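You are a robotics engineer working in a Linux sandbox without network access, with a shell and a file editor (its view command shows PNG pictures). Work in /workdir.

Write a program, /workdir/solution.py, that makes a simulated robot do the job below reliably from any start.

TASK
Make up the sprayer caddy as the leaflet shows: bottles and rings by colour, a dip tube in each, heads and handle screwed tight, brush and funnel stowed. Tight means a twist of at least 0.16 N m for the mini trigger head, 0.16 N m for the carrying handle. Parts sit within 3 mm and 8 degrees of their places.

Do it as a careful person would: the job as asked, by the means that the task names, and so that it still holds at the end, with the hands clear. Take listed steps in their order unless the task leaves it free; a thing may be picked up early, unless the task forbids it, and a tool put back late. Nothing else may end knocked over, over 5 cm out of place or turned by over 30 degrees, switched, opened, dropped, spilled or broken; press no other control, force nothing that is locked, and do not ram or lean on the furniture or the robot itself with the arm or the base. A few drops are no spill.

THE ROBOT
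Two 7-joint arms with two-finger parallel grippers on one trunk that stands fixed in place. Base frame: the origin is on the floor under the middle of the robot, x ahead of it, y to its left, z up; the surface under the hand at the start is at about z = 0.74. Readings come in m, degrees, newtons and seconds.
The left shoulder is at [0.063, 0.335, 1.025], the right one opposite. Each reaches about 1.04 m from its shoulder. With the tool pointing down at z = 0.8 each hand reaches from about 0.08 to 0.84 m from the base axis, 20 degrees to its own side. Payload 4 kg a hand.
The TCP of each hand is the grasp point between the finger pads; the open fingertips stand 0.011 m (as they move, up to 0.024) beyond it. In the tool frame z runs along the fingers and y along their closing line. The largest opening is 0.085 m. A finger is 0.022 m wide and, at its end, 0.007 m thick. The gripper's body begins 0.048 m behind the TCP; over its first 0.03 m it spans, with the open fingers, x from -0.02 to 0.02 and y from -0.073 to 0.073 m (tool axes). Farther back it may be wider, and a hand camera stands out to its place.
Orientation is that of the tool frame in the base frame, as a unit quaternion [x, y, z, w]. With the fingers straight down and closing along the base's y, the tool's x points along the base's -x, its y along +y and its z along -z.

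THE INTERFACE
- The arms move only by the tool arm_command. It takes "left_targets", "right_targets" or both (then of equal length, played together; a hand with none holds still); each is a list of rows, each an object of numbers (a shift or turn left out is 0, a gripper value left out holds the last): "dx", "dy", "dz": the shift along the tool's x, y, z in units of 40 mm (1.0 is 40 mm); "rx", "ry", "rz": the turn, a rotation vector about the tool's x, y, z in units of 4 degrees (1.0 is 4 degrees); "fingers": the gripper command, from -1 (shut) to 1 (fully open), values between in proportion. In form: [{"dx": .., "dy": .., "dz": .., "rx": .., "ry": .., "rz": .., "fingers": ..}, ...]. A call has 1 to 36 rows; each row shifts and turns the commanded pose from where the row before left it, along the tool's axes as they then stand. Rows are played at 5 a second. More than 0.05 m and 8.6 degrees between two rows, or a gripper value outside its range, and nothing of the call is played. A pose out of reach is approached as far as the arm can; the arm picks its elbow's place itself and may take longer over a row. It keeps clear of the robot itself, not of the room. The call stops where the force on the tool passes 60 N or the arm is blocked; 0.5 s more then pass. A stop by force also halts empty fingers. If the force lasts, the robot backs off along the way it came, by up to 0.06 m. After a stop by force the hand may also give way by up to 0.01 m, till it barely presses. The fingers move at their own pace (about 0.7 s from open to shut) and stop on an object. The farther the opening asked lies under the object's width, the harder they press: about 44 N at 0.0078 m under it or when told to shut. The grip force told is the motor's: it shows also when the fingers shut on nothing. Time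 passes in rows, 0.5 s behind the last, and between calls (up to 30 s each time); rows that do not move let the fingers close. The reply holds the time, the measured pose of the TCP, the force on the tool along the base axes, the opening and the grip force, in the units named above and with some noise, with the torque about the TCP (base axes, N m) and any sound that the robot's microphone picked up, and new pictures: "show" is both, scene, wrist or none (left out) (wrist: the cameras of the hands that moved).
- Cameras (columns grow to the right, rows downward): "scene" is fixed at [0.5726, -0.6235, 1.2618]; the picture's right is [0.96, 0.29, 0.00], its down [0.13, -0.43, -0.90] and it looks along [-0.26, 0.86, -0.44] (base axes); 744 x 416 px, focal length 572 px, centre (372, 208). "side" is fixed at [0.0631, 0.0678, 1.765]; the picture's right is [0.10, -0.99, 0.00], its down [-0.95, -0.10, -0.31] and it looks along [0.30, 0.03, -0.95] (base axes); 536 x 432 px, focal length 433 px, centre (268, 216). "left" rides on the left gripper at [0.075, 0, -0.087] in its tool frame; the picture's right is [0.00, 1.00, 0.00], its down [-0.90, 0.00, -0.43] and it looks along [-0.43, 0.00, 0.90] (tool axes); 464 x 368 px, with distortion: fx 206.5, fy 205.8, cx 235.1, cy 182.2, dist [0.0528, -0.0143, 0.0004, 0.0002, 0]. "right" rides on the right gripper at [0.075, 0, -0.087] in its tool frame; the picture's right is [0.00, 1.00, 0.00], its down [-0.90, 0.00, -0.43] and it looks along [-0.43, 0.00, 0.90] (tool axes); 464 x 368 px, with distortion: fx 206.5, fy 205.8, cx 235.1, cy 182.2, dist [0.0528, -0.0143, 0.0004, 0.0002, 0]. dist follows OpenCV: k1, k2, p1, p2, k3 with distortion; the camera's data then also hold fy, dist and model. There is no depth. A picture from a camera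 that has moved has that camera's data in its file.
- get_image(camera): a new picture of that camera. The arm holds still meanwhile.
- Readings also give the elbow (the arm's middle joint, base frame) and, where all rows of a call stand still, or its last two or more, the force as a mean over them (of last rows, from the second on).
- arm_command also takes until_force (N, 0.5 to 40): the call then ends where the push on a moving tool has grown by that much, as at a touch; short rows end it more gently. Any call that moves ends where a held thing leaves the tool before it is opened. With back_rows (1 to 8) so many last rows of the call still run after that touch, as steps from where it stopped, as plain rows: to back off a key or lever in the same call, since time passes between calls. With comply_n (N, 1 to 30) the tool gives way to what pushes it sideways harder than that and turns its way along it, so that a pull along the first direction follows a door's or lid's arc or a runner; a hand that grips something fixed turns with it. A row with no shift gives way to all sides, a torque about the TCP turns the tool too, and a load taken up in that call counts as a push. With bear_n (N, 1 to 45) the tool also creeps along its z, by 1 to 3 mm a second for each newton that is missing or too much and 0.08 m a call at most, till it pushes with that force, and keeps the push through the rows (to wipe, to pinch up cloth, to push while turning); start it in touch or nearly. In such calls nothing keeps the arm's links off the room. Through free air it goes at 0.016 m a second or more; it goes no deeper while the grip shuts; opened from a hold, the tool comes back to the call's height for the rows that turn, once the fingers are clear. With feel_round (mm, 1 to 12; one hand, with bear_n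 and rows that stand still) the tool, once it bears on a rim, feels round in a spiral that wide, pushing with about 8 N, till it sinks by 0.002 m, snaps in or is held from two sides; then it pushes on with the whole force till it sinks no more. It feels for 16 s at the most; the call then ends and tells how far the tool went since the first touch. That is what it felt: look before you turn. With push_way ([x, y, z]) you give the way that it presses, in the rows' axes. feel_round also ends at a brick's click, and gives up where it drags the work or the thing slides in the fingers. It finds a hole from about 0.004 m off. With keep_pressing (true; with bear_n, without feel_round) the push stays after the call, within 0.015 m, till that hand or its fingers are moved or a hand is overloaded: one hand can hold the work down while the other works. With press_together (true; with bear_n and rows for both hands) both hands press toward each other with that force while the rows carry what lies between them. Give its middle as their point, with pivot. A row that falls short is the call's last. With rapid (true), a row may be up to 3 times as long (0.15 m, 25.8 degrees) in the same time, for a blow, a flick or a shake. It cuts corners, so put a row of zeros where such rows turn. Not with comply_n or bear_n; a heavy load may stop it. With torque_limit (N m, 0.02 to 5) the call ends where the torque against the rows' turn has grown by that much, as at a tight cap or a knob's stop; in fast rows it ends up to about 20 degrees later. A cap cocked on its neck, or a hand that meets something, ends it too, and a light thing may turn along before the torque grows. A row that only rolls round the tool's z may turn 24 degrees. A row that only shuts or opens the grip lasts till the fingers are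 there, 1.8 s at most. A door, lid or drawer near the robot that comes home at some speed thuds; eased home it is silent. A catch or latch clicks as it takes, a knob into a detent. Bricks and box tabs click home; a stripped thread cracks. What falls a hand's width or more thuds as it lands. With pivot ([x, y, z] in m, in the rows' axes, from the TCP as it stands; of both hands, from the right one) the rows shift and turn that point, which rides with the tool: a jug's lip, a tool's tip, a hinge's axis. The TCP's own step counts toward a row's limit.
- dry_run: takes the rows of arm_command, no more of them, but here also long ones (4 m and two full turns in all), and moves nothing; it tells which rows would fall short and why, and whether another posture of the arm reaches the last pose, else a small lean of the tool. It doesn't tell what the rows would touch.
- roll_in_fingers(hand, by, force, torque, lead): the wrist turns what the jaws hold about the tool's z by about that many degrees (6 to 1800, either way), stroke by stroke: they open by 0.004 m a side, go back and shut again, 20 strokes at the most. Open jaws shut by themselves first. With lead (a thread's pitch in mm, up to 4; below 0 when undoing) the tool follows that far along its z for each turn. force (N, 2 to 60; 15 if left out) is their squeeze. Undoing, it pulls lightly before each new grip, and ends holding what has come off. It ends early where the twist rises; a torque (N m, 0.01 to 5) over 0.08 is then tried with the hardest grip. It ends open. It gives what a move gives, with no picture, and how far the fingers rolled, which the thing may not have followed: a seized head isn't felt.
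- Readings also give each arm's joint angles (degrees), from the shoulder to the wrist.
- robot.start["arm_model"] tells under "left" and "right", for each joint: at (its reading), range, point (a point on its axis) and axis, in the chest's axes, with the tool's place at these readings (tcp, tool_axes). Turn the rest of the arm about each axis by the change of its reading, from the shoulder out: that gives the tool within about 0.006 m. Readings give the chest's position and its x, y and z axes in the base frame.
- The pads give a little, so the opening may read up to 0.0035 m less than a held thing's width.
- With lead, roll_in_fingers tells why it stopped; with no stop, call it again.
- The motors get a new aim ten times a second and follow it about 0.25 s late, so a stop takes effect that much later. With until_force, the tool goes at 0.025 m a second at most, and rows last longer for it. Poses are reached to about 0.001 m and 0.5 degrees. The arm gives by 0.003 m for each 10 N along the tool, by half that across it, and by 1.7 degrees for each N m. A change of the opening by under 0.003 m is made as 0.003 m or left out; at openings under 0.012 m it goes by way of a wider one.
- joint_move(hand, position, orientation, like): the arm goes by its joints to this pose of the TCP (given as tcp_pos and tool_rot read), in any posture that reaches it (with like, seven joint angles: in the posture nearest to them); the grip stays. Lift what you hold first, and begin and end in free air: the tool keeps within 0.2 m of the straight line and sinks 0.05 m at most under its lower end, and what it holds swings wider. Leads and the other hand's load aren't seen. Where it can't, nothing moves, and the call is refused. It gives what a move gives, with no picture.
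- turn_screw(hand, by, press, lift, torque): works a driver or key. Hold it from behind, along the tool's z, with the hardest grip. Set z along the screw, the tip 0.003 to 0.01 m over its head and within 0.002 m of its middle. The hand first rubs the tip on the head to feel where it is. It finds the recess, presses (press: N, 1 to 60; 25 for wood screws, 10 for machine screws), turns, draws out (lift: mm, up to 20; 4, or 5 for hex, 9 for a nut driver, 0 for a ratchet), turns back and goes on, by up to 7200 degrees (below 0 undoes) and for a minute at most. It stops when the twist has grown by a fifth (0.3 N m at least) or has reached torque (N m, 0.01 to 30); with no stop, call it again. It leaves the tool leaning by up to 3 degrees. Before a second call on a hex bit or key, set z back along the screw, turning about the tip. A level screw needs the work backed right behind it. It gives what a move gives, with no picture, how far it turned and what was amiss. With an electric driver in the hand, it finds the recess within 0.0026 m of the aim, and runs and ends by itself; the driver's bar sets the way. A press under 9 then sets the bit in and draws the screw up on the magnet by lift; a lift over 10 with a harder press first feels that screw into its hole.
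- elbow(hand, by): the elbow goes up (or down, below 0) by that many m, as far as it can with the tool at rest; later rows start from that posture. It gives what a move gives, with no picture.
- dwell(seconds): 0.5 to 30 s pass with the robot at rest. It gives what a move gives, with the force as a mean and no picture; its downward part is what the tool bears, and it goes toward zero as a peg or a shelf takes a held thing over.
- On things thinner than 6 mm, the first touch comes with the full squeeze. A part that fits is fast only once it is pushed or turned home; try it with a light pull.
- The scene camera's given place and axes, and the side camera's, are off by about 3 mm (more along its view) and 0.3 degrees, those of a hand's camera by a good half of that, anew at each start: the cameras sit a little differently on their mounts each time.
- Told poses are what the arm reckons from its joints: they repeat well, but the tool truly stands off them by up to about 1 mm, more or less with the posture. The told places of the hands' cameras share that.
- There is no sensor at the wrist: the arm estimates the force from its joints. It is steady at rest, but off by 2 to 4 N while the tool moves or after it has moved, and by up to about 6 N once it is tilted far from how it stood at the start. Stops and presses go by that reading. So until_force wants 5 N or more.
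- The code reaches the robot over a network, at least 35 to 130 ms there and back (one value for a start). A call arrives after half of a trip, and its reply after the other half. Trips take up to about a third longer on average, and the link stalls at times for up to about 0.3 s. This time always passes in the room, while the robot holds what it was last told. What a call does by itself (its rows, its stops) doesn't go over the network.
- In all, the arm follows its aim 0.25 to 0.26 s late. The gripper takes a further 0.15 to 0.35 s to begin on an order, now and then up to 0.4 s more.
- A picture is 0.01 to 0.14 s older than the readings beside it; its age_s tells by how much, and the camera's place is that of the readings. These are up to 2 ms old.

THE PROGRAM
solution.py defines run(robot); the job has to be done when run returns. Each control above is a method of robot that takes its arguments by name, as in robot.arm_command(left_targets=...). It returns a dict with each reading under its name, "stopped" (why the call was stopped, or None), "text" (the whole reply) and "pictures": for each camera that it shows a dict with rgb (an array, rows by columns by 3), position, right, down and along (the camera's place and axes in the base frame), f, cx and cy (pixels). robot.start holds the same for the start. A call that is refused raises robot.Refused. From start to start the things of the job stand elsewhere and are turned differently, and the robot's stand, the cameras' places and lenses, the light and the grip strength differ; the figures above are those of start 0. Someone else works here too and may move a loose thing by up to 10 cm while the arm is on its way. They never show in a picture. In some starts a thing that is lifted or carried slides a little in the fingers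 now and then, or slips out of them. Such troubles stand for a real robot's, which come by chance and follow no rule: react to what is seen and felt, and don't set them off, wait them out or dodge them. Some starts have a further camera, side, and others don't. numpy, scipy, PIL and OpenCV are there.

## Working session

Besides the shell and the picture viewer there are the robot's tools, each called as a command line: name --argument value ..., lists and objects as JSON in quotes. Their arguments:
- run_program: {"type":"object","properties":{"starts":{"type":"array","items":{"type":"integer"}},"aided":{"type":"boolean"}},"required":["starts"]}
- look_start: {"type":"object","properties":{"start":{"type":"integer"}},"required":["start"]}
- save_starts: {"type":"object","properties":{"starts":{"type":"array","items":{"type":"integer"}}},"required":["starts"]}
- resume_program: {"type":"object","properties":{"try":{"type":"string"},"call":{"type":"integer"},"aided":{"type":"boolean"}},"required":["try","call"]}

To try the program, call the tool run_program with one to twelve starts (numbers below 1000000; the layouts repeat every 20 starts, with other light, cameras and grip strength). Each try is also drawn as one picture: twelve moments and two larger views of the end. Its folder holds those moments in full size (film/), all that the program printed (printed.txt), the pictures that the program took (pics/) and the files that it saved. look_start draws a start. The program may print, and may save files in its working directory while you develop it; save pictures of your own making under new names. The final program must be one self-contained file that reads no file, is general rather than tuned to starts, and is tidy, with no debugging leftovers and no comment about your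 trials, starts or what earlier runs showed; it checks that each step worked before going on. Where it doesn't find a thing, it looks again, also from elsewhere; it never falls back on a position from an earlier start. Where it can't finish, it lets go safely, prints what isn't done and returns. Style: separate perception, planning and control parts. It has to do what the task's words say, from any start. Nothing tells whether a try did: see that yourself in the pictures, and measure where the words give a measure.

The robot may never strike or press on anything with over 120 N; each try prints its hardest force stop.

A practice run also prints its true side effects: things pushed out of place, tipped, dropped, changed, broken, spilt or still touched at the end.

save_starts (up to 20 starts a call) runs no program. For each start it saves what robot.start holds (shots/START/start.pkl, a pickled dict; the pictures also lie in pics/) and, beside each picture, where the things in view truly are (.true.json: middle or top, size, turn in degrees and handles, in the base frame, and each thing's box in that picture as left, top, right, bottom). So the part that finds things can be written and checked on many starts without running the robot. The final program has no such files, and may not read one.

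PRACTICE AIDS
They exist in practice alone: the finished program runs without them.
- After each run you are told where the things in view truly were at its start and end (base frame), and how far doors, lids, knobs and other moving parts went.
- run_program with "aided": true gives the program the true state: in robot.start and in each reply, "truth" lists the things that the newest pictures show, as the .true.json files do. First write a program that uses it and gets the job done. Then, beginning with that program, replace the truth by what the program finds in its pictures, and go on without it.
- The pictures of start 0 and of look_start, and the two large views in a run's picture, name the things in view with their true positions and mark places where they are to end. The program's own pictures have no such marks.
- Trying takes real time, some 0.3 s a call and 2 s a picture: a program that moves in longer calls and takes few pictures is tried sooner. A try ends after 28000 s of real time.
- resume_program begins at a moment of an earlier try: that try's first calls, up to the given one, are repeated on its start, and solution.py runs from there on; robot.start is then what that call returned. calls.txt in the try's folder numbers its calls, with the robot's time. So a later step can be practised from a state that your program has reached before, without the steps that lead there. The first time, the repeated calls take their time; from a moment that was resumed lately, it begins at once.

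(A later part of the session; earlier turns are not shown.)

```bash
cd /workdir && cat dev/h.py | head -120; nproc; for d in runs/038_*; do echo $d $(stat -c %y $d/log.txt | cut -c12-19) $(tail -1 $d/log.txt | cut -c1-100); done; ls -la --time-style=full-iso runs/038_start49 | head -20
```

```text
# ---- development harness ----
import sys,time,pickle,os,traceback,builtins,resource
np.set_printoptions(precision=4,suppress=True,linewidth=200,legacy='1.25')
D=dict(calls=0,pics=0,t=0,job=None,truth=[],n=0); LOG=open('log.txt','w',buffering=1); VIEWS=open('views.pkl','wb'); T0=time.time()
def log(*a): builtins.print(f"{D['t']:.0f}s c{D['calls']} u{time.process_time():.0f}",*a,file=LOG)
SHORT=[]
class Abort(BaseException): pass
def print(*a):
    e=sys.exc_info()[1]
    if e and not isinstance(e,(Trouble,Moved)): log(traceback.format_exc()); SHORT.append(traceback.format_exc()[-500:])
    log('PRINT',*a); SHORT.append(f"{D['t']:.0f}s "+' '.join(map(str,a))[:150])
    if len(SHORT)>=globals().get('MAXT',99): raise Abort()
class Proxy:
    def __init__(s,r): s.r=r; s.start=r.start; s.Refused=r.Refused
    def __getattr__(s,n):
        def f(**k):
            try: r=getattr(s.r,n)(**k)
            except s.Refused as e: log('REFUSED',n,str(e)[:200]); raise
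            finally: D['calls']+=1
            D['t']=r.get('time_s',D['t'])
            if r.get('truth'): t=r['truth']; D['truth']=t['things'] if isinstance(t,dict) else t
            if n=='get_image': D['pics']+=1
            else:
                h=k.get('hand') or ('left' if 'left_targets' in k else 'right'); rows=k.get(h+'_targets',[])
                extra=[l[:160] for l in r['text'].split('\n') if not l.startswith(('left_','right_','chest','time_s')) and not any(w in l for w in('joints allow','stops so far','hardest press of'))]
                log('   .',n[:5],h[0],len(rows),{a:b for a,b in k.items() if a in('until_force','bear_n','torque_limit')} or '',np.array(r[h+'_tcp_pos']),'F',r[h+'_force'],'Mz',r[h+'_torque'][2],'w',r[h+'_opening'],r[h+'_grasp_force'],'q',np.round(r[h+'_joint angles']).astype(int),*extra)
            return r
        return f
def dump_things(): return [(t.kind,t.pose.copy(),t.colour,t.hand) for t in D['job'].scene.things]
def picture(tag,view,things,others):
    os.makedirs('ov',exist_ok=True); t=things[0]; c=carry(view.placed(t),t.shape.centre); u,d=view.project(c); r=max(28,min(200,1.5*t.shape.radius*view.focal[0]/max(d,.03))); k=300/(2*r)
    im=cv2.warpAffine(view.rgb,np.array([[k,0,150-k*u[0]],[0,k,150-k*u[1]]]),(300,300),flags=cv2.INTER_CUBIC)
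    for t in things:
        for p in visible_edges(view,t,others,step=max(1.5,5/k))[1]: cv2.circle(im,tuple(np.round(((p-u)*k+150)*16).astype(int)),12,(255,0,255),-1,cv2.LINE_AA,4)
    D['n']+=1; cv2.putText(im,f"{D['n']} {tag}",(3,14),0,.45,(255,255,0),1); cv2.imwrite(f"ov/{D['n']:03d}.jpg",im[...,::-1]); return f"ov{D['n']}"
def wrap_method(cls,name,after=None,before=None):
    f=getattr(cls,name)
    def g(self,*a,**k):
        b=before(self,*a,**k) if before else None
        r=f(self,*a,**k)
        if after: after(self,r,b,*a,**k)
        return r
    setattr(cls,name,g)
def dp(A,B): return f"d{((B[:3,3]-A[:3,3])*1000).round(1)} r{np.degrees(rotation_vector(B[:3,:3]@A[:3,:3].T)).round(1)}"
def terr(thing,P):
    c=carry(P,thing.shape.centre); k=[t for t in D['truth'] if thing.kind in t['name'] and (not thing.colour or thing.colour in t['name'])]
    k=min(k,key=lambda t:np.linalg.norm(np.array(t['centre'])-c),default=None)
    return '' if k is None or np.linalg.norm(k['centre']-c)>.05 else f"truth-est {((k['centre']-c)*1000).round(1)} tilt {k.get('tilt')}"
def sg(s): return f"m{s.match:.2f} s{s.support:.2f}"
def _view(self,r,b,camera,pic):
    r.index=D['pics']; pickle.dump((r.index,camera,{k:v for k,v in pic.items() if k!='rgb'},cv2.imencode('.png',r.rgb)[1],self.mounts.get(camera,np.eye(4)),r.tools,r.openings,r.table_colour,dump_things() if D['job'] else []),VIEWS); VIEWS.flush()
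wrap_method(Body,'view',_view)
wrap_method(Body,'calibrate',lambda s,r,b,h,v:log('calib',h,(r[:3,3]*1000).round(2)))
_search=search
def search(views,known,thing,*a,**k):
    r=_search(views,known,thing,*a,**k); v=min(views,key=lambda v:np.linalg.norm(v.project(r.thing.centre)[0]-[232,150])+1e3*(v.hand is None))
    log('search',r.thing.name,sg(r),r.credible,r.edges,r.thing.centre,f'tilt {angle_between(r.thing.pose[:3,2],Z):.0f}',terr(r.thing,r.thing.pose),picture('find '+sg(r),v,[r.thing],known)); return r
_examine=examine
def examine(*a,**k): D['last']=r=_examine(*a,**k); return r
_judge=judge
def judge(*a):
    last=D['last']; r=_judge(*a); D['judged']=r
    if r.thing.hand is None: D['last']=last; r.in_sight and r.support<.4 and log(' latest',r.thing.name,sg(r))
    return r
_polish=polish
def polish(*a,**k): D['last']=r=_polish(*a,**k); return r
wrap_method(Scene,'recheck',lambda s,r,b,t,v,near:log(' recheck',t.name,r,sg(D['last']),dp(b,t.pose),terr(t,t.pose),f'v{v[-1].index}',picture('re '+sg(D['last']),v[-1],[t],s.things) if (not r or t is D.get('target')) else ''),lambda s,t,v,near:t.pose.copy())
wrap_method(Scene,'measure_load',lambda s,r,b,t,v,h:log(' load',t.name,sg(r),dp(b[0],r.thing.pose),(t.pose[:3,3]*1000).round(1),terr(t,v.placed(t)),f'v{v.index}','SLID'*(h.pose is not b[0]),f'px{v.shift(t.at(b[1],t.hand),t):.1f}',picture('load '+sg(r),v,[r.thing],s.others(t))),lambda s,t,v,h:(h.pose,t.pose.copy()))
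wrap_method(Scene,'measure_offered',lambda s,r,b,t,v,o:log(' offered',t.name,sg(r),dp(t.pose,r.thing.pose),f'v{v[-1].index}',picture('offer '+sg(r),v[-1],[r.thing],s.others(t))))
wrap_method(Scene,'aim',lambda s,r,b,slot,v:log(' aim',r[:3,3],dp(s.seat(slot),r),v and picture('aim',v[-1],[x.part for x in s.slots[::-1] if x.pocket==slot.pocket and x.part and slot.kind in ON_BOTTLE] or [s.one('caddy')],s.things)))
wrap_method(Scene,'inspect',lambda s,r,b,slot,v:log(' inspect',slot.name,r,sg(D['last']),dp(slot.part.pose,D['last'].thing.pose),terr(slot.part,slot.part.pose),f'v{v[-1].index}',picture('insp '+sg(D['last']),v[-1],[D['last'].thing],s.others(slot.part))))
wrap_method(Hands,'put_away',None,lambda s,p:log('PUTAWAY',p.name))
wrap_method(Hands,'go_on',None,lambda s,slot:log('RETIGHTEN',slot.name))
def sd(st): return f"{st.hand} tilt {angle_between(st.tool[:3,2],-Z):.0f} w{st.grasp.width/MM:.0f} at {st.tool[:3,3]} cost {st.cost:.2f} open {st.opening:.3f} rise {st.rise:.3f}"
wrap_method(Hands,'take',None,lambda s,p,st,lr:(D.update(target=p),log('TAKE',p.name,sd(st),lr)))
wrap_method(Hands,'hand_over',None,lambda s,p,m:log('HANDOVER',p.name,m.taker,m.place[:3,3],f'{m.cost:.2f}'))
wrap_method(Hands,'set_down',None,lambda s,p,st:log('SETDOWN',p.name,sd(st)))
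wrap_method(Hands,'fit',lambda s,r,b,p,slot,st:(log('DONE',slot.name),checkpoint()),lambda s,p,slot,st:log('FIT',slot.name,sd(st)))
wrap_method(Hands,'press_in',lambda s,r,b,p,slot,st:log(' in:',slot.kind,r,'calls',D['calls']-b,dp(st.tool,s.body.tool(st.hand)),'seat',st.place[:3,3]),lambda *a:D['calls'])
wrap_method(Hands,'tighten',lambda s,r,b,slot,*a:log(' tight',slot.kind,f'from {b:.0f} turned {slot.wound:.0f} spin {wrap(slot.spin):.0f}'),lambda s,slot,*a:slot.spin)
wrap_method(Hands,'wind',lambda s,r,b,slot,h,*a,**k:log(f'  wind {slot.wound:.1f} twist {s.body.twist(h)} w{s.body.opening(h)}'))
wrap_method(Body,'track',None,lambda s,h,g,*a:log('    . off',((s.tool(h)[:3,3]-g[:3,3])*1000).round(1)) if gap(s.tool(h),g)>.0012 else 0)
wrap_method(Job,'hunt',lambda s,r,b,*a:log('HUNT',*a,s.wanted(*a)))
wrap_method(Hands,'has_caught',lambda s,r,b,*a:log(' CAUGHT',r))
wrap_method(Hands,'start_thread',lambda s,r,b,slot,h,a:log(' THREAD',r,f'sunk {(b-s.body.tool(h)[2,3])*1000:.1f} wound {slot.wound:.0f}'),lambda s,slot,h,a:s.body.tool(h)[2,3])
if globals().get('WITNESS'): wrap_method(Hands,'press_in',None,lambda s,p,slot,st:slot.kind in WITNESS and log(' witness',slot.kind,f"v{s.body.look('scene').index}"))
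if globals().get('PULL'): wrap_method(Hands,'start_thread',lambda s,r,b,slot,h,a:r and slot.pocket in PULL and s.has_caught(slot,h))
wrap_method(Scene,'register',lambda s,r,b,v:log(' register',r,sg(D['last']),((v.pose[:3,3]-b[:3,3])*1000).round(1)),lambda s,v:v.pose.copy())
wrap_method(Scene,'cross_check',lambda s,r,b,t,o,a,h:log(' cross',t.name,t.pose is not b,sg(D['last']),D['last'].edges,dp(a.tools[t.hand]@b,a.tools[t.hand]@D['last'].thing.pose),f'v{o.index} v{a.index}',picture('cross '+sg(D['last']),a,[D['last'].thing],s.others(t))),lambda s,t,*a:t.pose)
def checkpoint():
    j=D['job']; sc=j.scene; os.makedirs('cp',exist_ok=True)
    pickle.dump(dict(things=dump_things(),slots=[(sc.things.index(x.part) if x.part else None,x.spin,x.done) for x in sc.slots],wall=sc.bench.wall,edge=sc.bench.edge,mounts=j.body.mounts,colours=j.body.table_colours,start={k:v for k,v in D['start'].items() if k not in('pictures','truth')},calls=D['calls']),open(f"cp/{D['calls']}.pkl",'wb')); log('CHECKPOINT',D['calls'])
wrap_method(Job,'survey',lambda s,r,b:(log('SURVEYED wall',s.scene.bench,len(s.scene.things)),checkpoint()))
def run(robot):
    cv2.setNumThreads(1); p=Proxy(robot); D['start']=robot.start; cp=None
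    log('cameras',list(robot.start['pictures']))
    if globals().get('NOSIDE'): robot.start['pictures'].pop('side',None)
    if RESUME:
        cp=pickle.load(open(f'/workdir/runs/{RESUME[0]}/cp/{RESUME[1]}.pkl','rb')); D['start']=p.start=cp['start']; D['calls']=cp['calls']
    try:
        D['job']=j=Job(p)
        if cp:
            j.body.readings=robot.start; j.body.aims={h:j.body.tool(h) for h in HANDS}; sc=j.scene; sc.bench=Bench(cp['wall'],cp.get('edge')); sc.things=[make(k,P,c) for k,P,c,h in cp['things']]; j.body.mounts=cp['mounts']; j.body.table_colours=cp['colours']; j.survey=lambda:None
            for x,(i,spin,done) in zip(sc.slots,cp['slots']): x.part=None if i is None else sc.things[i]; x.spin=spin; x.done=done; x.wound=x.fit.winding*done
        if 'ONLY0' in globals(): globals()['ONLY']=ONLY0(j)
        for x in j.scene.slots:
            if not ONLY(x): x.failures=99
        if 'setup' in globals(): setup(j)
        j.run()
    except Abort: pass
    except Exception: log(traceback.format_exc()); SHORT.append(traceback.format_exc()[-900:])
    builtins.print('\n'.join(SHORT[-14:]),f"\nsim {D['t']:.0f} cpu {time.process_time():.0f} real {time.time()-T0:.0f} calls {D['calls']} mem {resource.getrusage(0).ru_maxrss//1024}")
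2
runs/038_start41 05:38:25 728s c435 u46 . off [ 0. 0.2 -3.6]
runs/038_start42 05:40:34 759s c445 u50 . off [ 2.5 -1.1 5.8]
runs/038_start43 05:38:44 732s c434 u47 . off [-0.1 -0.4 -5.6]
runs/038_start44 05:37:41 709s c409 u49 . off [-0.5 -0.3 -3.3]
runs/038_start45 05:38:03 734s c439 u46 . off [-0. -0. -6.4]
runs/038_start46 05:38:40 736s c436 u52 . off [ 0.5 0.5 -5.4]
runs/038_start47 05:37:53 722s c428 u48 . off [ 0.2 0.8 -6.3]
runs/038_start49 05:37:27 718s c451 u51 . off [ 0.1 0.2 -6.2]
runs/038_start50 05:38:51 729s c432 u44 . off [ 0.8 0.3 -7.1]
runs/038_start51 05:38:44 759s c470 u53 . off [ 0.3 -0.3 3.3]
runs/038_start57 05:37:08 728s c436 u43 . off [ 0.3 0.1 -6.8]
runs/038_start59 05:39:35 751s c451 u45 . off [-0.4 0.8 -4.4]
total 14640
drwxr-xr-x   6 agent agent     4096 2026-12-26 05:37:55.918294662 +0000 .
drwxr-xr-x 176 agent agent     4096 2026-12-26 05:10:40.590225687 +0000 ..
-rw-r--r--   1 agent agent    10500 1970-01-01 00:00:00.000000000 +0000 calls.txt
drwxr-xr-x   2 agent agent     4096 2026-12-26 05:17:46.606243655 +0000 cp
drwxr-xr-x   2 agent agent     4096 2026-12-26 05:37:55.770294656 +0000 film
-rw-r--r--   1 agent agent  1232672 1970-01-01 00:00:00.000000000 +0000 film.png
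-rw-r--r--   1 agent agent    72198 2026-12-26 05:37:27.446293461 +0000 log.txt
drwxr-xr-x   2 agent agent     4096 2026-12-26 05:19:21.798247670 +0000 ov
drwxr-xr-x   2 agent agent     4096 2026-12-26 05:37:18.999203917 +0000 pics
-rw-r--r--   1 agent agent      268 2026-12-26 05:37:27.446293461 +0000 printed.txt
-rw-r--r--   1 agent agent   171057 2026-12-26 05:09:08.798661542 +0000 solution.py
-rw-r--r--   1 agent agent 13460227 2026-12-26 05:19:21.102247641 +0000 views.pkl
```

```bash
cd /workdir && grep -n "1060\|2800" solution.py; cat dev/mk.py
```

```text
3151:            if D['t']>1060 or time.time()-T0>2800: raise Abort()
import sys,glob
parts=[open(f).read().strip('\n') for f in sorted(glob.glob('/workdir/src/*.py'))]+[open('/workdir/dev/'+f).read() for f in sys.argv[1:]]
open('/workdir/solution.py','w').write('\n\n\n'.join(parts)+'\n')
```

run_program --starts '[53,54,55,56,58,60,48,52,41,44,50,51]' --aided true

```text
start 53: the program ran to its end; ended at 747 s after 428 calls; force stops 0; side effects: none; picture: runs/039_start53/film.png
truly, at the start (base frame, m): sprayer caddy middle [0.533, 0.06, 0.765], turned 92.0 degrees; blue square bottle middle [0.4, 0.348, 0.79], turned 137.0 degrees; blue neck ring middle [0.306, 0.071, 0.744], turned 58.0 degrees; dip tube middle [0.56, -0.195, 0.799], turned 90.0 degrees; red square bottle middle [0.394, 0.24, 0.79], turned 115.0 degrees; red neck ring middle [0.298, 0.309, 0.744], turned -118.0 degrees; dip tube middle [0.524, -0.195, 0.799], turned 90.0 degrees; yellow square bottle middle [0.489, 0.199, 0.79], turned -91.0 degrees; yellow neck ring middle [0.395, 0.083, 0.744], turned -158.0 degrees; dip tube middle [0.488, -0.195, 0.799], turned 90.0 degrees; green square bottle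 middle [0.474, 0.344, 0.79], turned -84.0 degrees; green neck ring middle [0.275, 0.2, 0.744], turned -100.0 degrees; dip tube middle [0.452, -0.195, 0.799], turned 90.0 degrees; neck brush middle [0.412, -0.195, 0.798], turned 90.0 degrees; mini funnel middle [0.362, -0.195, 0.78], turned 90.0 degrees; mini trigger head middle [0.632, -0.151, 0.752], turned 175.0 degrees
truly, at the end (base frame, m): sprayer caddy middle [0.534, 0.06, 0.765], turned 92.0 degrees; blue square bottle middle [0.4, 0.348, 0.79], turned 137.0 degrees; blue neck ring middle [0.306, 0.071, 0.744], turned 58.0 degrees; dip tube middle [0.56, -0.195, 0.799], turned 90.0 degrees; red square bottle middle [0.482, 0.108, 0.796], turned 89.0 degrees; red neck ring middle [0.483, 0.108, 0.828], turned -151.0 degrees; dip tube middle [0.524, -0.195, 0.799], turned 90.0 degrees; yellow square bottle middle [0.489, 0.199, 0.79], turned -91.0 degrees; yellow neck ring middle [0.395, 0.083, 0.744], turned -158.0 degrees; dip tube middle [0.482, 0.108, 0.812], turned 101.0 degrees; green square bottle middle [0.582, 0.111, 0.796], turned -91.0 degrees; green neck ring middle [0.583, 0.112, 0.828], turned -91.0 degrees; dip tube middle [0.582, 0.111, 0.812], turned -161.0 degrees; neck brush middle [0.412, -0.195, 0.798], turned 90.0 degrees; mini funnel middle [0.362, -0.195, 0.78], turned 90.0 degrees; mini trigger head middle [0.483, 0.098, 0.858], turned 95.0 degrees
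218s Trouble: the green ring slipped out of the right hand.
747s Not done: bottle at the yellow pocket, bottle at the blue pocket, ring at the yellow pocket, ring at the blue pocket, tube at the yellow pocket, tube  
sim 747 cpu 84 real 1508 calls 428 mem 168

start 54: the program ran to its end; ended at 1069 s after 509 calls; force stops 0; side effects: cd head1 is still touched; picture: runs/039_start54/film.png
truly, at the start (base frame, m): sprayer caddy middle [0.552, 0.109, 0.765], turned -85.0 degrees; blue square bottle middle [0.442, 0.415, 0.79], turned -118.0 degrees; blue neck ring middle [0.397, 0.145, 0.744], turned 82.0 degrees; dip tube middle [0.571, -0.215, 0.799], turned 89.0 degrees; red square bottle middle [0.402, 0.232, 0.79], turned 61.0 degrees; red neck ring middle [0.31, 0.273, 0.744], turned 119.0 degrees; dip tube middle [0.535, -0.214, 0.799], turned 89.0 degrees; yellow square bottle middle [0.508, 0.253, 0.79], turned 168.0 degrees; yellow neck ring middle [0.368, 0.0, 0.744], turned 84.0 degrees; dip tube middle [0.499, -0.213, 0.799], turned 89.0 degrees; green square bottle middle [0.592, 0.352, 0.79], turned 54.0 degrees; green neck ring middle [0.313, 0.137, 0.744], turned -112.0 degrees; dip tube middle [0.463, -0.212, 0.799], turned 89.0 degrees; neck brush middle [0.423, -0.212, 0.798], turned 89.0 degrees; mini funnel middle [0.384, -0.151, 0.772], turned -152.0 degrees; mini trigger head middle [0.676, -0.066, 0.752], turned -77.0 degrees
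truly, at the end (base frame, m): sprayer caddy middle [0.553, 0.109, 0.765], turned -85.0 degrees; blue square bottle middle [0.442, 0.415, 0.79], turned -118.0 degrees; blue neck ring middle [0.397, 0.145, 0.744], turned 82.0 degrees; dip tube middle [0.571, -0.215, 0.799], turned 89.0 degrees; red square bottle middle [0.608, 0.063, 0.796], turned 95.0 degrees; red neck ring middle [0.608, 0.064, 0.828], turned 89.0 degrees; dip tube middle [0.535, -0.214, 0.799], turned 89.0 degrees; yellow square bottle middle [0.508, 0.253, 0.79], turned 168.0 degrees; yellow neck ring middle [0.368, 0.0, 0.744], turned 84.0 degrees; dip tube middle [0.607, 0.063, 0.812], turned 51.0 degrees; green square bottle middle [0.508, 0.055, 0.796], turned 4.0 degrees; green neck ring middle [0.507, 0.056, 0.828], turned -134.0 degrees; dip tube middle [0.508, 0.055, 0.812], turned 80.0 degrees; neck brush middle [0.423, -0.212, 0.798], turned 89.0 degrees; mini funnel middle [0.384, -0.151, 0.772], turned -152.0 degrees; mini trigger head middle [0.676, -0.066, 0.752], turned -77.0 degrees
 
sim 1068 cpu 75 real 2208 calls 509 mem 164

start 55: the program ran to its end; ended at 1063 s after 541 calls; force stops 0; side effects: none; picture: runs/039_start55/film.png
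truly, at the start (base frame, m): sprayer caddy middle [0.475, 0.1, 0.765], turned -90.0 degrees; blue square bottle middle [0.388, 0.392, 0.79], turned -172.0 degrees; blue neck ring middle [0.27, 0.115, 0.744], turned 90.0 degrees; dip tube middle [0.626, -0.211, 0.799], turned 89.0 degrees; red square bottle middle [0.349, 0.25, 0.79], turned 94.0 degrees; red neck ring middle [0.302, 0.185, 0.744], turned -52.0 degrees; dip tube middle [0.59, -0.211, 0.799], turned 89.0 degrees; yellow square bottle middle [0.538, 0.265, 0.79], turned 121.0 degrees; yellow neck ring middle [0.288, 0.006, 0.744], turned -161.0 degrees; dip tube middle [0.554, -0.211, 0.799], turned 89.0 degrees; green square bottle middle [0.462, 0.319, 0.79], turned 98.0 degrees; green neck ring middle [0.29, 0.317, 0.744], turned -65.0 degrees; dip tube middle [0.518, -0.21, 0.799], turned 89.0 degrees; neck brush middle [0.478, -0.21, 0.798], turned 89.0 degrees; mini funnel middle [0.428, -0.209, 0.78], turned 89.0 degrees; mini trigger head middle [0.595, -0.065, 0.752], turned -170.0 degrees
truly, at the end (base frame, m): sprayer caddy middle [0.477, 0.1, 0.765], turned -91.0 degrees; blue square bottle middle [0.527, 0.149, 0.796], turned 178.0 degrees; blue neck ring middle [0.527, 0.15, 0.828], turned 63.0 degrees; dip tube middle [0.626, -0.211, 0.799], turned 89.0 degrees; red square bottle middle [0.349, 0.25, 0.79], turned 94.0 degrees; red neck ring middle [0.302, 0.185, 0.744], turned -52.0 degrees; dip tube middle [0.59, -0.211, 0.799], turned 89.0 degrees; yellow square bottle middle [0.427, 0.15, 0.796], turned 87.0 degrees; yellow neck ring middle [0.427, 0.15, 0.828], turned -131.0 degrees; dip tube middle [0.527, 0.15, 0.812], turned 59.0 degrees; green square bottle middle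 [0.462, 0.319, 0.79], turned 98.0 degrees; green neck ring middle [0.29, 0.317, 0.744], turned -65.0 degrees; dip tube middle [0.427, 0.151, 0.812], turned 72.0 degrees; neck brush middle [0.478, -0.21, 0.798], turned 89.0 degrees; mini funnel middle [0.428, -0.209, 0.78], turned 89.0 degrees; mini trigger head middle [0.595, -0.065, 0.752], turned -170.0 degrees
 
sim 1063 cpu 84 real 2275 calls 541 mem 168

start 56: the program ran to its end; ended at 967 s after 576 calls; force stops 0; side effects: none; picture: runs/039_start56/film.png
truly, at the start (base frame, m): sprayer caddy middle [0.564, 0.218, 0.765], turned -74.0 degrees; blue square bottle middle [0.358, 0.49, 0.79], turned 89.0 degrees; blue neck ring middle [0.389, 0.203, 0.744], turned 154.0 degrees; dip tube middle [0.652, -0.102, 0.799], turned 89.0 degrees; red square bottle middle [0.434, 0.498, 0.79], turned 3.0 degrees; red neck ring middle [0.333, 0.385, 0.744], turned 64.0 degrees; dip tube middle [0.616, -0.101, 0.799], turned 89.0 degrees; yellow square bottle middle [0.488, 0.393, 0.79], turned 20.0 degrees; yellow neck ring middle [0.398, 0.131, 0.744], turned 170.0 degrees; dip tube middle [0.58, -0.1, 0.799], turned 89.0 degrees; green square bottle middle [0.572, 0.414, 0.79], turned 29.0 degrees; green neck ring middle [0.32, 0.269, 0.744], turned 137.0 degrees; dip tube middle [0.545, -0.099, 0.799], turned 89.0 degrees; neck brush middle [0.505, -0.098, 0.798], turned 89.0 degrees; mini funnel middle [0.455, -0.097, 0.78], turned 89.0 degrees; mini trigger head middle [0.656, 0.024, 0.752], turned -62.0 degrees
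truly, at the end (base frame, m): sprayer caddy middle [0.568, 0.222, 0.765], turned -77.0 degrees; blue square bottle middle [0.606, 0.282, 0.796], turned 11.0 degrees; blue neck ring middle [0.606, 0.281, 0.828], turned -173.0 degrees; dip tube middle [0.653, -0.102, 0.799], turned 89.0 degrees; red square bottle middle [0.629, 0.185, 0.796], turned -79.0 degrees; red neck ring middle [0.629, 0.185, 0.828], turned 42.0 degrees; dip tube middle [0.617, -0.101, 0.799], turned 89.0 degrees; yellow square bottle middle [0.488, 0.393, 0.79], turned 20.0 degrees; yellow neck ring middle [0.398, 0.131, 0.744], turned 170.0 degrees; dip tube middle [0.606, 0.282, 0.812], turned 129.0 degrees; green square bottle middle [0.572, 0.414, 0.79], turned 29.0 degrees; green neck ring middle [0.32, 0.269, 0.744], turned 137.0 degrees; dip tube middle [0.629, 0.185, 0.812], turned 111.0 degrees; neck brush middle [0.505, -0.099, 0.798], turned 89.0 degrees; mini funnel middle [0.455, -0.097, 0.78], turned 89.0 degrees; mini trigger head middle [0.656, 0.024, 0.752], turned -62.0 degrees
271s Trouble: the ring at the blue pocket does not go in.
292s Trouble: the ring at the blue pocket does not go in.
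852s Trouble: the head at the blue pocket does not go in.
967s Not done: bottle at the green pocket, bottle at the yellow pocket, ring at the green pocket, ring at the yellow pocket, tube at the green pocket, tube 
sim 967 cpu 89 real 2042 calls 576 mem 166

start 58: the program ran to its end; ended at 825 s after 454 calls; force stops 0; side effects: none; picture: runs/039_start58/film.png
truly, at the start (base frame, m): sprayer caddy middle [0.516, 0.123, 0.765], turned -87.0 degrees; blue square bottle middle [0.341, 0.342, 0.79], turned 18.0 degrees; blue neck ring middle [0.354, 0.092, 0.744], turned 114.0 degrees; dip tube middle [0.562, -0.196, 0.799], turned 93.0 degrees; red square bottle middle [0.365, 0.273, 0.79], turned -85.0 degrees; red neck ring middle [0.277, 0.26, 0.744], turned 92.0 degrees; dip tube middle [0.526, -0.198, 0.799], turned 93.0 degrees; yellow square bottle middle [0.561, 0.273, 0.79], turned -79.0 degrees; yellow neck ring middle [0.279, 0.092, 0.744], turned 36.0 degrees; dip tube middle [0.49, -0.199, 0.799], turned 93.0 degrees; green square bottle middle [0.486, 0.29, 0.79], turned 16.0 degrees; green neck ring middle [0.33, 0.173, 0.744], turned 82.0 degrees; dip tube middle [0.454, -0.201, 0.799], turned 93.0 degrees; neck brush middle [0.414, -0.203, 0.798], turned 93.0 degrees; mini funnel middle [0.364, -0.206, 0.78], turned 93.0 degrees; mini trigger head middle [0.647, -0.114, 0.752], turned -29.0 degrees
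truly, at the end (base frame, m): sprayer caddy middle [0.517, 0.123, 0.765], turned -87.0 degrees; blue square bottle middle [0.341, 0.342, 0.79], turned 18.0 degrees; blue neck ring middle [0.354, 0.092, 0.744], turned 114.0 degrees; dip tube middle [0.562, -0.196, 0.799], turned 93.0 degrees; red square bottle middle [0.365, 0.273, 0.79], turned -85.0 degrees; red neck ring middle [0.277, 0.26, 0.744], turned 92.0 degrees; dip tube middle [0.526, -0.198, 0.799], turned 93.0 degrees; yellow square bottle middle [0.464, 0.17, 0.796], turned -90.0 degrees; yellow neck ring middle [0.465, 0.171, 0.828], turned 19.0 degrees; dip tube middle [0.465, 0.17, 0.812], turned 162.0 degrees; green square bottle middle [0.469, 0.071, 0.796], turned 0.0 degrees; green neck ring middle [0.469, 0.07, 0.828], turned 63.0 degrees; dip tube middle [0.469, 0.07, 0.812], turned 154.0 degrees; neck brush middle [0.414, -0.203, 0.798], turned 93.0 degrees; mini funnel middle [0.364, -0.206, 0.78], turned 93.0 degrees; mini trigger head middle [0.647, -0.114, 0.752], turned -29.0 degrees
825s Not done: bottle at the red pocket, bottle at the blue pocket, ring at the red pocket, ring at the blue pocket, tube at the red pocket, tube at the bl 
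sim 825 cpu 81 real 1732 calls 454 mem 166

start 60: the program ran to its end; ended at 1062 s after 556 calls; force stops 0; side effects: none; picture: runs/039_start60/film.png
truly, at the start (base frame, m): sprayer caddy middle [0.434, 0.188, 0.765], turned -93.0 degrees; blue square bottle middle [0.281, 0.458, 0.79], turned 3.0 degrees; blue neck ring middle [0.299, 0.25, 0.744], turned 65.0 degrees; dip tube middle [0.505, -0.152, 0.799], turned 85.0 degrees; red square bottle middle [0.335, 0.344, 0.79], turned -74.0 degrees; red neck ring middle [0.246, 0.369, 0.744], turned 121.0 degrees; dip tube middle [0.469, -0.149, 0.799], turned 85.0 degrees; yellow square bottle middle [0.456, 0.36, 0.79], turned -153.0 degrees; yellow neck ring middle [0.251, 0.103, 0.744], turned 88.0 degrees; dip tube middle [0.433, -0.146, 0.799], turned 85.0 degrees; green square bottle middle [0.358, 0.409, 0.79], turned 90.0 degrees; green neck ring middle [0.249, 0.161, 0.744], turned 91.0 degrees; dip tube middle [0.397, -0.143, 0.799], turned 85.0 degrees; neck brush middle [0.357, -0.14, 0.798], turned 85.0 degrees; mini funnel middle [0.307, -0.136, 0.78], turned 85.0 degrees; mini trigger head middle [0.484, 0.002, 0.758], turned 165.0 degrees
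truly, at the end (base frame, m): sprayer caddy middle [0.44, 0.191, 0.765], turned -97.0 degrees; blue square bottle middle [0.496, 0.234, 0.796], turned -8.0 degrees; blue neck ring middle [0.497, 0.233, 0.828], turned 138.0 degrees; dip tube middle [0.505, -0.152, 0.799], turned 85.0 degrees; red square bottle middle [0.483, 0.135, 0.796], turned -100.0 degrees; red neck ring middle [0.483, 0.134, 0.828], turned 80.0 degrees; dip tube middle [0.469, -0.149, 0.799], turned 85.0 degrees; yellow square bottle middle [0.456, 0.36, 0.79], turned -153.0 degrees; yellow neck ring middle [0.251, 0.103, 0.744], turned 88.0 degrees; dip tube middle [0.496, 0.234, 0.812], turned 127.0 degrees; green square bottle middle [0.358, 0.409, 0.79], turned 90.0 degrees; green neck ring middle [0.249, 0.161, 0.744], turned 91.0 degrees; dip tube middle [0.483, 0.135, 0.812], turned 120.0 degrees; neck brush middle [0.357, -0.14, 0.798], turned 85.0 degrees; mini funnel middle [0.308, -0.136, 0.78], turned 85.0 degrees; mini trigger head middle [0.483, 0.145, 0.859], turned -92.0 degrees
292s Trouble: the ring at the blue pocket does not go in.
300s Trouble: the blue ring has tipped in the fingers.
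786s Trouble: the right hand did not get hold of the head. 
sim 1062 cpu 91 real 2146 calls 556 mem 170

start 48: the program ran to its end; ended at 1061 s after 614 calls; force stops 0; side effects: cd head2 is still touched; picture: runs/039_start48/film.png
truly, at the start (base frame, m): sprayer caddy middle [0.551, 0.098, 0.765], turned -148.0 degrees; blue square bottle middle [0.339, 0.358, 0.79], turned 120.0 degrees; blue neck ring middle [0.37, 0.116, 0.744], turned 108.0 degrees; dip tube middle [0.61, -0.195, 0.799], turned 90.0 degrees; red square bottle middle [0.489, 0.319, 0.79], turned -97.0 degrees; red neck ring middle [0.365, 0.285, 0.744], turned 121.0 degrees; dip tube middle [0.574, -0.195, 0.799], turned 90.0 degrees; yellow square bottle middle [0.496, 0.259, 0.79], turned 92.0 degrees; yellow neck ring middle [0.327, 0.056, 0.744], turned 94.0 degrees; dip tube middle [0.538, -0.195, 0.799], turned 90.0 degrees; green square bottle middle [0.463, 0.411, 0.79], turned 153.0 degrees; green neck ring middle [0.314, 0.21, 0.744], turned -77.0 degrees; dip tube middle [0.502, -0.195, 0.799], turned 90.0 degrees; neck brush middle [0.462, -0.195, 0.798], turned 90.0 degrees; mini funnel middle [0.412, -0.195, 0.78], turned 90.0 degrees; mini trigger head middle [0.666, -0.078, 0.752], turned -114.0 degrees
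truly, at the end (base frame, m): sprayer caddy middle [0.552, 0.098, 0.765], turned -149.0 degrees; blue square bottle middle [0.339, 0.358, 0.79], turned 120.0 degrees; blue neck ring middle [0.37, 0.116, 0.744], turned 108.0 degrees; dip tube middle [0.61, -0.195, 0.799], turned 90.0 degrees; red square bottle middle [0.536, 0.029, 0.796], turned -149.0 degrees; red neck ring middle [0.537, 0.028, 0.828], turned 99.0 degrees; dip tube middle [0.574, -0.195, 0.799], turned 90.0 degrees; yellow square bottle middle [0.496, 0.259, 0.79], turned 92.0 degrees; yellow neck ring middle [0.327, 0.056, 0.744], turned 94.0 degrees; dip tube middle [0.535, 0.028, 0.812], turned 111.0 degrees; green square bottle middle [0.483, 0.114, 0.796], turned 119.0 degrees; green neck ring middle [0.483, 0.114, 0.828], turned -105.0 degrees; dip tube middle [0.483, 0.114, 0.812], turned 78.0 degrees; neck brush middle [0.462, -0.195, 0.798], turned 90.0 degrees; mini funnel middle [0.412, -0.195, 0.78], turned 90.0 degrees; mini trigger head middle [0.666, -0.078, 0.752], turned -114.0 degrees
158s Trouble: the left hand was held up on its way.
239s Trouble: the right hand did not get hold of the green ring.
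998s Trouble: the head at the red pocket does not go in.
1059s Trouble: the head at the red pocket does not go in. 
sim 1061 cpu 90 real 2173 calls 614 mem 165

start 52: the program ran to its end; ended at 1067 s after 563 calls; force stops 0; side effects: cd head2 is still touched; picture: runs/039_start52/film.png
truly, at the start (base frame, m): sprayer caddy middle [0.502, 0.089, 0.765], turned -96.0 degrees; blue square bottle middle [0.324, 0.333, 0.79], turned 4.0 degrees; blue neck ring middle [0.317, 0.118, 0.744], turned 150.0 degrees; dip tube middle [0.508, -0.202, 0.799], turned 93.0 degrees; red square bottle middle [0.381, 0.262, 0.79], turned 79.0 degrees; red neck ring middle [0.328, 0.182, 0.744], turned -3.0 degrees; dip tube middle [0.473, -0.204, 0.799], turned 93.0 degrees; yellow square bottle middle [0.487, 0.237, 0.79], turned -59.0 degrees; yellow neck ring middle [0.327, 0.039, 0.744], turned -138.0 degrees; dip tube middle [0.437, -0.205, 0.799], turned 93.0 degrees; green square bottle middle [0.433, 0.41, 0.79], turned 150.0 degrees; green neck ring middle [0.238, 0.037, 0.744], turned 60.0 degrees; dip tube middle [0.401, -0.207, 0.799], turned 93.0 degrees; neck brush middle [0.361, -0.209, 0.798], turned 93.0 degrees; mini funnel middle [0.311, -0.211, 0.78], turned 93.0 degrees; mini trigger head middle [0.579, -0.046, 0.752], turned 77.0 degrees
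truly, at the end (base frame, m): sprayer caddy middle [0.507, 0.091, 0.765], turned -100.0 degrees; blue square bottle middle [0.565, 0.132, 0.796], turned -12.0 degrees; blue neck ring middle [0.565, 0.132, 0.828], turned 122.0 degrees; dip tube middle [0.508, -0.202, 0.799], turned 93.0 degrees; red square bottle middle [0.548, 0.033, 0.796], turned 83.0 degrees; red neck ring middle [0.547, 0.033, 0.828], turned -37.0 degrees; dip tube middle [0.472, -0.204, 0.799], turned 93.0 degrees; yellow square bottle middle [0.487, 0.237, 0.79], turned -59.0 degrees; yellow neck ring middle [0.327, 0.039, 0.744], turned -138.0 degrees; dip tube middle [0.565, 0.132, 0.812], turned 69.0 degrees; green square bottle middle [0.433, 0.41, 0.79], turned 150.0 degrees; green neck ring middle [0.238, 0.037, 0.744], turned 60.0 degrees; dip tube middle [0.547, 0.032, 0.812], turned 58.0 degrees; neck brush middle [0.36, -0.209, 0.798], turned 93.0 degrees; mini funnel middle [0.31, -0.211, 0.78], turned 93.0 degrees; mini trigger head middle [0.579, -0.046, 0.752], turned 77.0 degrees
385s Not where it was: head.
664s Trouble: the head at the red pocket does not go in. 
sim 1066 cpu 91 real 2364 calls 563 mem 165

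start 41: the program ran to its end; ended at 675 s after 384 calls; force stops 0; side effects: none; picture: runs/039_start41/film.png
truly, at the start (base frame, m): sprayer caddy middle [0.535, 0.205, 0.765], turned -66.0 degrees; blue square bottle middle [0.407, 0.527, 0.79], turned -144.0 degrees; blue neck ring middle [0.362, 0.214, 0.744], turned 90.0 degrees; dip tube middle [0.595, -0.113, 0.799], turned 91.0 degrees; red square bottle middle [0.412, 0.404, 0.79], turned -36.0 degrees; red neck ring middle [0.322, 0.347, 0.744], turned 127.0 degrees; dip tube middle [0.559, -0.113, 0.799], turned 91.0 degrees; yellow square bottle middle [0.551, 0.377, 0.79], turned -96.0 degrees; yellow neck ring middle [0.379, 0.137, 0.744], turned 1.0 degrees; dip tube middle [0.523, -0.114, 0.799], turned 91.0 degrees; green square bottle middle [0.53, 0.461, 0.79], turned 33.0 degrees; green neck ring middle [0.34, 0.286, 0.744], turned -32.0 degrees; dip tube middle [0.487, -0.114, 0.799], turned 91.0 degrees; neck brush middle [0.447, -0.115, 0.798], turned 91.0 degrees; mini funnel middle [0.397, -0.115, 0.78], turned 91.0 degrees; mini trigger head middle [0.536, -0.004, 0.753], turned -53.0 degrees
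truly, at the end (base frame, m): sprayer caddy middle [0.536, 0.205, 0.765], turned -66.0 degrees; blue square bottle middle [0.407, 0.527, 0.79], turned -144.0 degrees; blue neck ring middle [0.362, 0.214, 0.744], turned 90.0 degrees; dip tube middle [0.595, -0.113, 0.799], turned 91.0 degrees; red square bottle middle [0.412, 0.404, 0.79], turned -36.0 degrees; red neck ring middle [0.322, 0.347, 0.744], turned 127.0 degrees; dip tube middle [0.559, -0.113, 0.799], turned 91.0 degrees; yellow square bottle middle [0.47, 0.23, 0.796], turned -158.0 degrees; yellow neck ring middle [0.471, 0.229, 0.828], turned 22.0 degrees; dip tube middle [0.47, 0.23, 0.812], turned 134.0 degrees; green square bottle middle [0.511, 0.138, 0.796], turned 22.0 degrees; green neck ring middle [0.51, 0.138, 0.828], turned -60.0 degrees; dip tube middle [0.511, 0.139, 0.812], turned 119.0 degrees; neck brush middle [0.447, -0.115, 0.798], turned 91.0 degrees; mini funnel middle [0.397, -0.115, 0.78], turned 91.0 degrees; mini trigger head middle [0.465, 0.239, 0.858], turned -66.0 degrees
675s Not done: bottle at the red pocket, bottle at the blue pocket, ring at the red pocket, ring at the blue pocket, tube at the red pocket, tube at the bl 
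sim 675 cpu 82 real 1375 calls 384 mem 167

start 44: the program ran to its end; ended at 1062 s after 539 calls; force stops 0; side effects: cd head3 is still touched; picture: runs/039_start44/film.png
truly, at the start (base frame, m): sprayer caddy middle [0.552, 0.173, 0.765], turned 88.0 degrees; blue square bottle middle [0.425, 0.49, 0.79], turned -106.0 degrees; blue neck ring middle [0.316, 0.135, 0.744], turned -168.0 degrees; dip tube middle [0.66, -0.09, 0.799], turned 93.0 degrees; red square bottle middle [0.357, 0.236, 0.79], turned -179.0 degrees; red neck ring middle [0.331, 0.348, 0.744], turned -17.0 degrees; dip tube middle [0.624, -0.092, 0.799], turned 93.0 degrees; yellow square bottle middle [0.551, 0.315, 0.79], turned -62.0 degrees; yellow neck ring middle [0.418, 0.087, 0.744], turned -91.0 degrees; dip tube middle [0.588, -0.094, 0.799], turned 93.0 degrees; green square bottle middle [0.435, 0.305, 0.79], turned 164.0 degrees; green neck ring middle [0.399, 0.395, 0.744], turned 67.0 degrees; dip tube middle [0.552, -0.097, 0.799], turned 93.0 degrees; neck brush middle [0.512, -0.099, 0.798], turned 93.0 degrees; mini funnel middle [0.462, -0.102, 0.78], turned 93.0 degrees; mini trigger head middle [0.649, 0.021, 0.752], turned 86.0 degrees
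truly, at the end (base frame, m): sprayer caddy middle [0.573, 0.187, 0.765], turned 71.0 degrees; blue square bottle middle [0.51, 0.156, 0.796], turned 160.0 degrees; blue neck ring middle [0.511, 0.155, 0.828], turned 141.0 degrees; dip tube middle [0.66, -0.09, 0.799], turned 93.0 degrees; red square bottle middle [0.357, 0.236, 0.79], turned -179.0 degrees; red neck ring middle [0.331, 0.348, 0.744], turned -17.0 degrees; dip tube middle [0.624, -0.092, 0.799], turned 93.0 degrees; yellow square bottle middle [0.604, 0.123, 0.796], turned -111.0 degrees; yellow neck ring middle [0.603, 0.123, 0.828], turned -85.0 degrees; dip tube middle [0.511, 0.155, 0.812], turned 89.0 degrees; green square bottle middle [0.435, 0.305, 0.79], turned 164.0 degrees; green neck ring middle [0.399, 0.395, 0.744], turned 67.0 degrees; dip tube middle [0.603, 0.123, 0.812], turned 75.0 degrees; neck brush middle [0.512, -0.099, 0.798], turned 93.0 degrees; mini funnel middle [0.462, -0.102, 0.78], turned 93.0 degrees; mini trigger head middle [0.649, 0.021, 0.752], turned 86.0 degrees
104s Not where it was: head. 
sim 1062 cpu 94 real 2156 calls 539 mem 165

start 50: the program ran to its end; ended at 1062 s after 525 calls; force stops 0; side effects: cd head0 is still touched; picture: runs/039_start50/film.png
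truly, at the start (base frame, m): sprayer caddy middle [0.575, 0.1, 0.765], turned -90.0 degrees; blue square bottle middle [0.533, 0.426, 0.79], turned 89.0 degrees; blue neck ring middle [0.405, 0.065, 0.744], turned -57.0 degrees; dip tube middle [0.602, -0.188, 0.799], turned 90.0 degrees; red square bottle middle [0.446, 0.295, 0.79], turned 98.0 degrees; red neck ring middle [0.493, 0.366, 0.744], turned 179.0 degrees; dip tube middle [0.566, -0.188, 0.799], turned 90.0 degrees; yellow square bottle middle [0.594, 0.257, 0.79], turned -165.0 degrees; yellow neck ring middle [0.36, 0.13, 0.744], turned 27.0 degrees; dip tube middle [0.53, -0.188, 0.799], turned 90.0 degrees; green square bottle middle [0.605, 0.386, 0.79], turned 159.0 degrees; green neck ring middle [0.53, 0.266, 0.744], turned -19.0 degrees; dip tube middle [0.494, -0.187, 0.799], turned 90.0 degrees; neck brush middle [0.454, -0.187, 0.798], turned 90.0 degrees; mini funnel middle [0.404, -0.187, 0.78], turned 90.0 degrees; mini trigger head middle [0.638, -0.092, 0.764], turned -28.0 degrees
truly, at the end (base frame, m): sprayer caddy middle [0.576, 0.101, 0.765], turned -91.0 degrees; blue square bottle middle [0.627, 0.151, 0.797], turned 91.0 degrees; blue neck ring middle [0.627, 0.152, 0.829], turned -29.0 degrees; dip tube middle [0.602, -0.187, 0.799], turned 90.0 degrees; red square bottle middle [0.446, 0.295, 0.79], turned 98.0 degrees; red neck ring middle [0.493, 0.366, 0.744], turned 179.0 degrees; dip tube middle [0.566, -0.186, 0.799], turned 90.0 degrees; yellow square bottle middle [0.527, 0.151, 0.796], turned 177.0 degrees; yellow neck ring middle [0.526, 0.151, 0.828], turned 5.0 degrees; dip tube middle [0.627, 0.151, 0.812], turned 118.0 degrees; green square bottle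 middle [0.605, 0.386, 0.79], turned 159.0 degrees; green neck ring middle [0.53, 0.266, 0.744], turned -19.0 degrees; dip tube middle [0.526, 0.151, 0.812], turned -157.0 degrees; neck brush middle [0.455, -0.186, 0.798], turned 90.0 degrees; mini funnel middle [0.405, -0.186, 0.78], turned 90.0 degrees; mini trigger head middle [0.637, 0.149, 0.864], turned 165.0 degrees
 
sim 1062 cpu 83 real 2343 calls 525 mem 164

start 51: the program ran to its end; ended at 1067 s after 556 calls; force stops 0; side effects: cd head3 is still touched; picture: runs/039_start51/film.png
truly, at the start (base frame, m): sprayer caddy middle [0.568, 0.109, 0.765], turned -89.0 degrees; blue square bottle middle [0.445, 0.375, 0.79], turned 66.0 degrees; blue neck ring middle [0.398, 0.111, 0.744], turned -164.0 degrees; dip tube middle [0.622, -0.191, 0.799], turned 86.0 degrees; red square bottle middle [0.516, 0.332, 0.79], turned 23.0 degrees; red neck ring middle [0.378, 0.253, 0.744], turned -151.0 degrees; dip tube middle [0.586, -0.189, 0.799], turned 86.0 degrees; yellow square bottle middle [0.681, 0.249, 0.79], turned -38.0 degrees; yellow neck ring middle [0.365, 0.002, 0.744], turned -165.0 degrees; dip tube middle [0.55, -0.187, 0.799], turned 86.0 degrees; green square bottle middle [0.586, 0.271, 0.79], turned 15.0 degrees; green neck ring middle [0.51, 0.265, 0.744], turned 123.0 degrees; dip tube middle [0.514, -0.184, 0.799], turned 86.0 degrees; neck brush middle [0.474, -0.182, 0.798], turned 86.0 degrees; mini funnel middle [0.403, -0.217, 0.772], turned 4.0 degrees; mini trigger head middle [0.663, -0.046, 0.752], turned -89.0 degrees
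truly, at the end (base frame, m): sprayer caddy middle [0.571, 0.109, 0.765], turned -90.0 degrees; blue square bottle middle [0.62, 0.159, 0.796], turned -1.0 degrees; blue neck ring middle [0.619, 0.16, 0.828], turned -151.0 degrees; dip tube middle [0.622, -0.191, 0.799], turned 86.0 degrees; red square bottle middle [0.516, 0.332, 0.79], turned 23.0 degrees; red neck ring middle [0.378, 0.253, 0.744], turned -151.0 degrees; dip tube middle [0.586, -0.188, 0.799], turned 86.0 degrees; yellow square bottle middle [0.521, 0.159, 0.796], turned -92.0 degrees; yellow neck ring middle [0.521, 0.159, 0.828], turned -138.0 degrees; dip tube middle [0.62, 0.16, 0.812], turned 98.0 degrees; green square bottle middle [0.586, 0.271, 0.79], turned 15.0 degrees; green neck ring middle [0.51, 0.265, 0.744], turned 123.0 degrees; dip tube middle [0.521, 0.159, 0.812], turned 99.0 degrees; neck brush middle [0.474, -0.181, 0.798], turned 86.0 degrees; mini funnel middle [0.403, -0.217, 0.772], turned 4.0 degrees; mini trigger head middle [0.52, 0.169, 0.858], turned -87.0 degrees
 
sim 1067 cpu 81 real 2300 calls 556 mem 164
```

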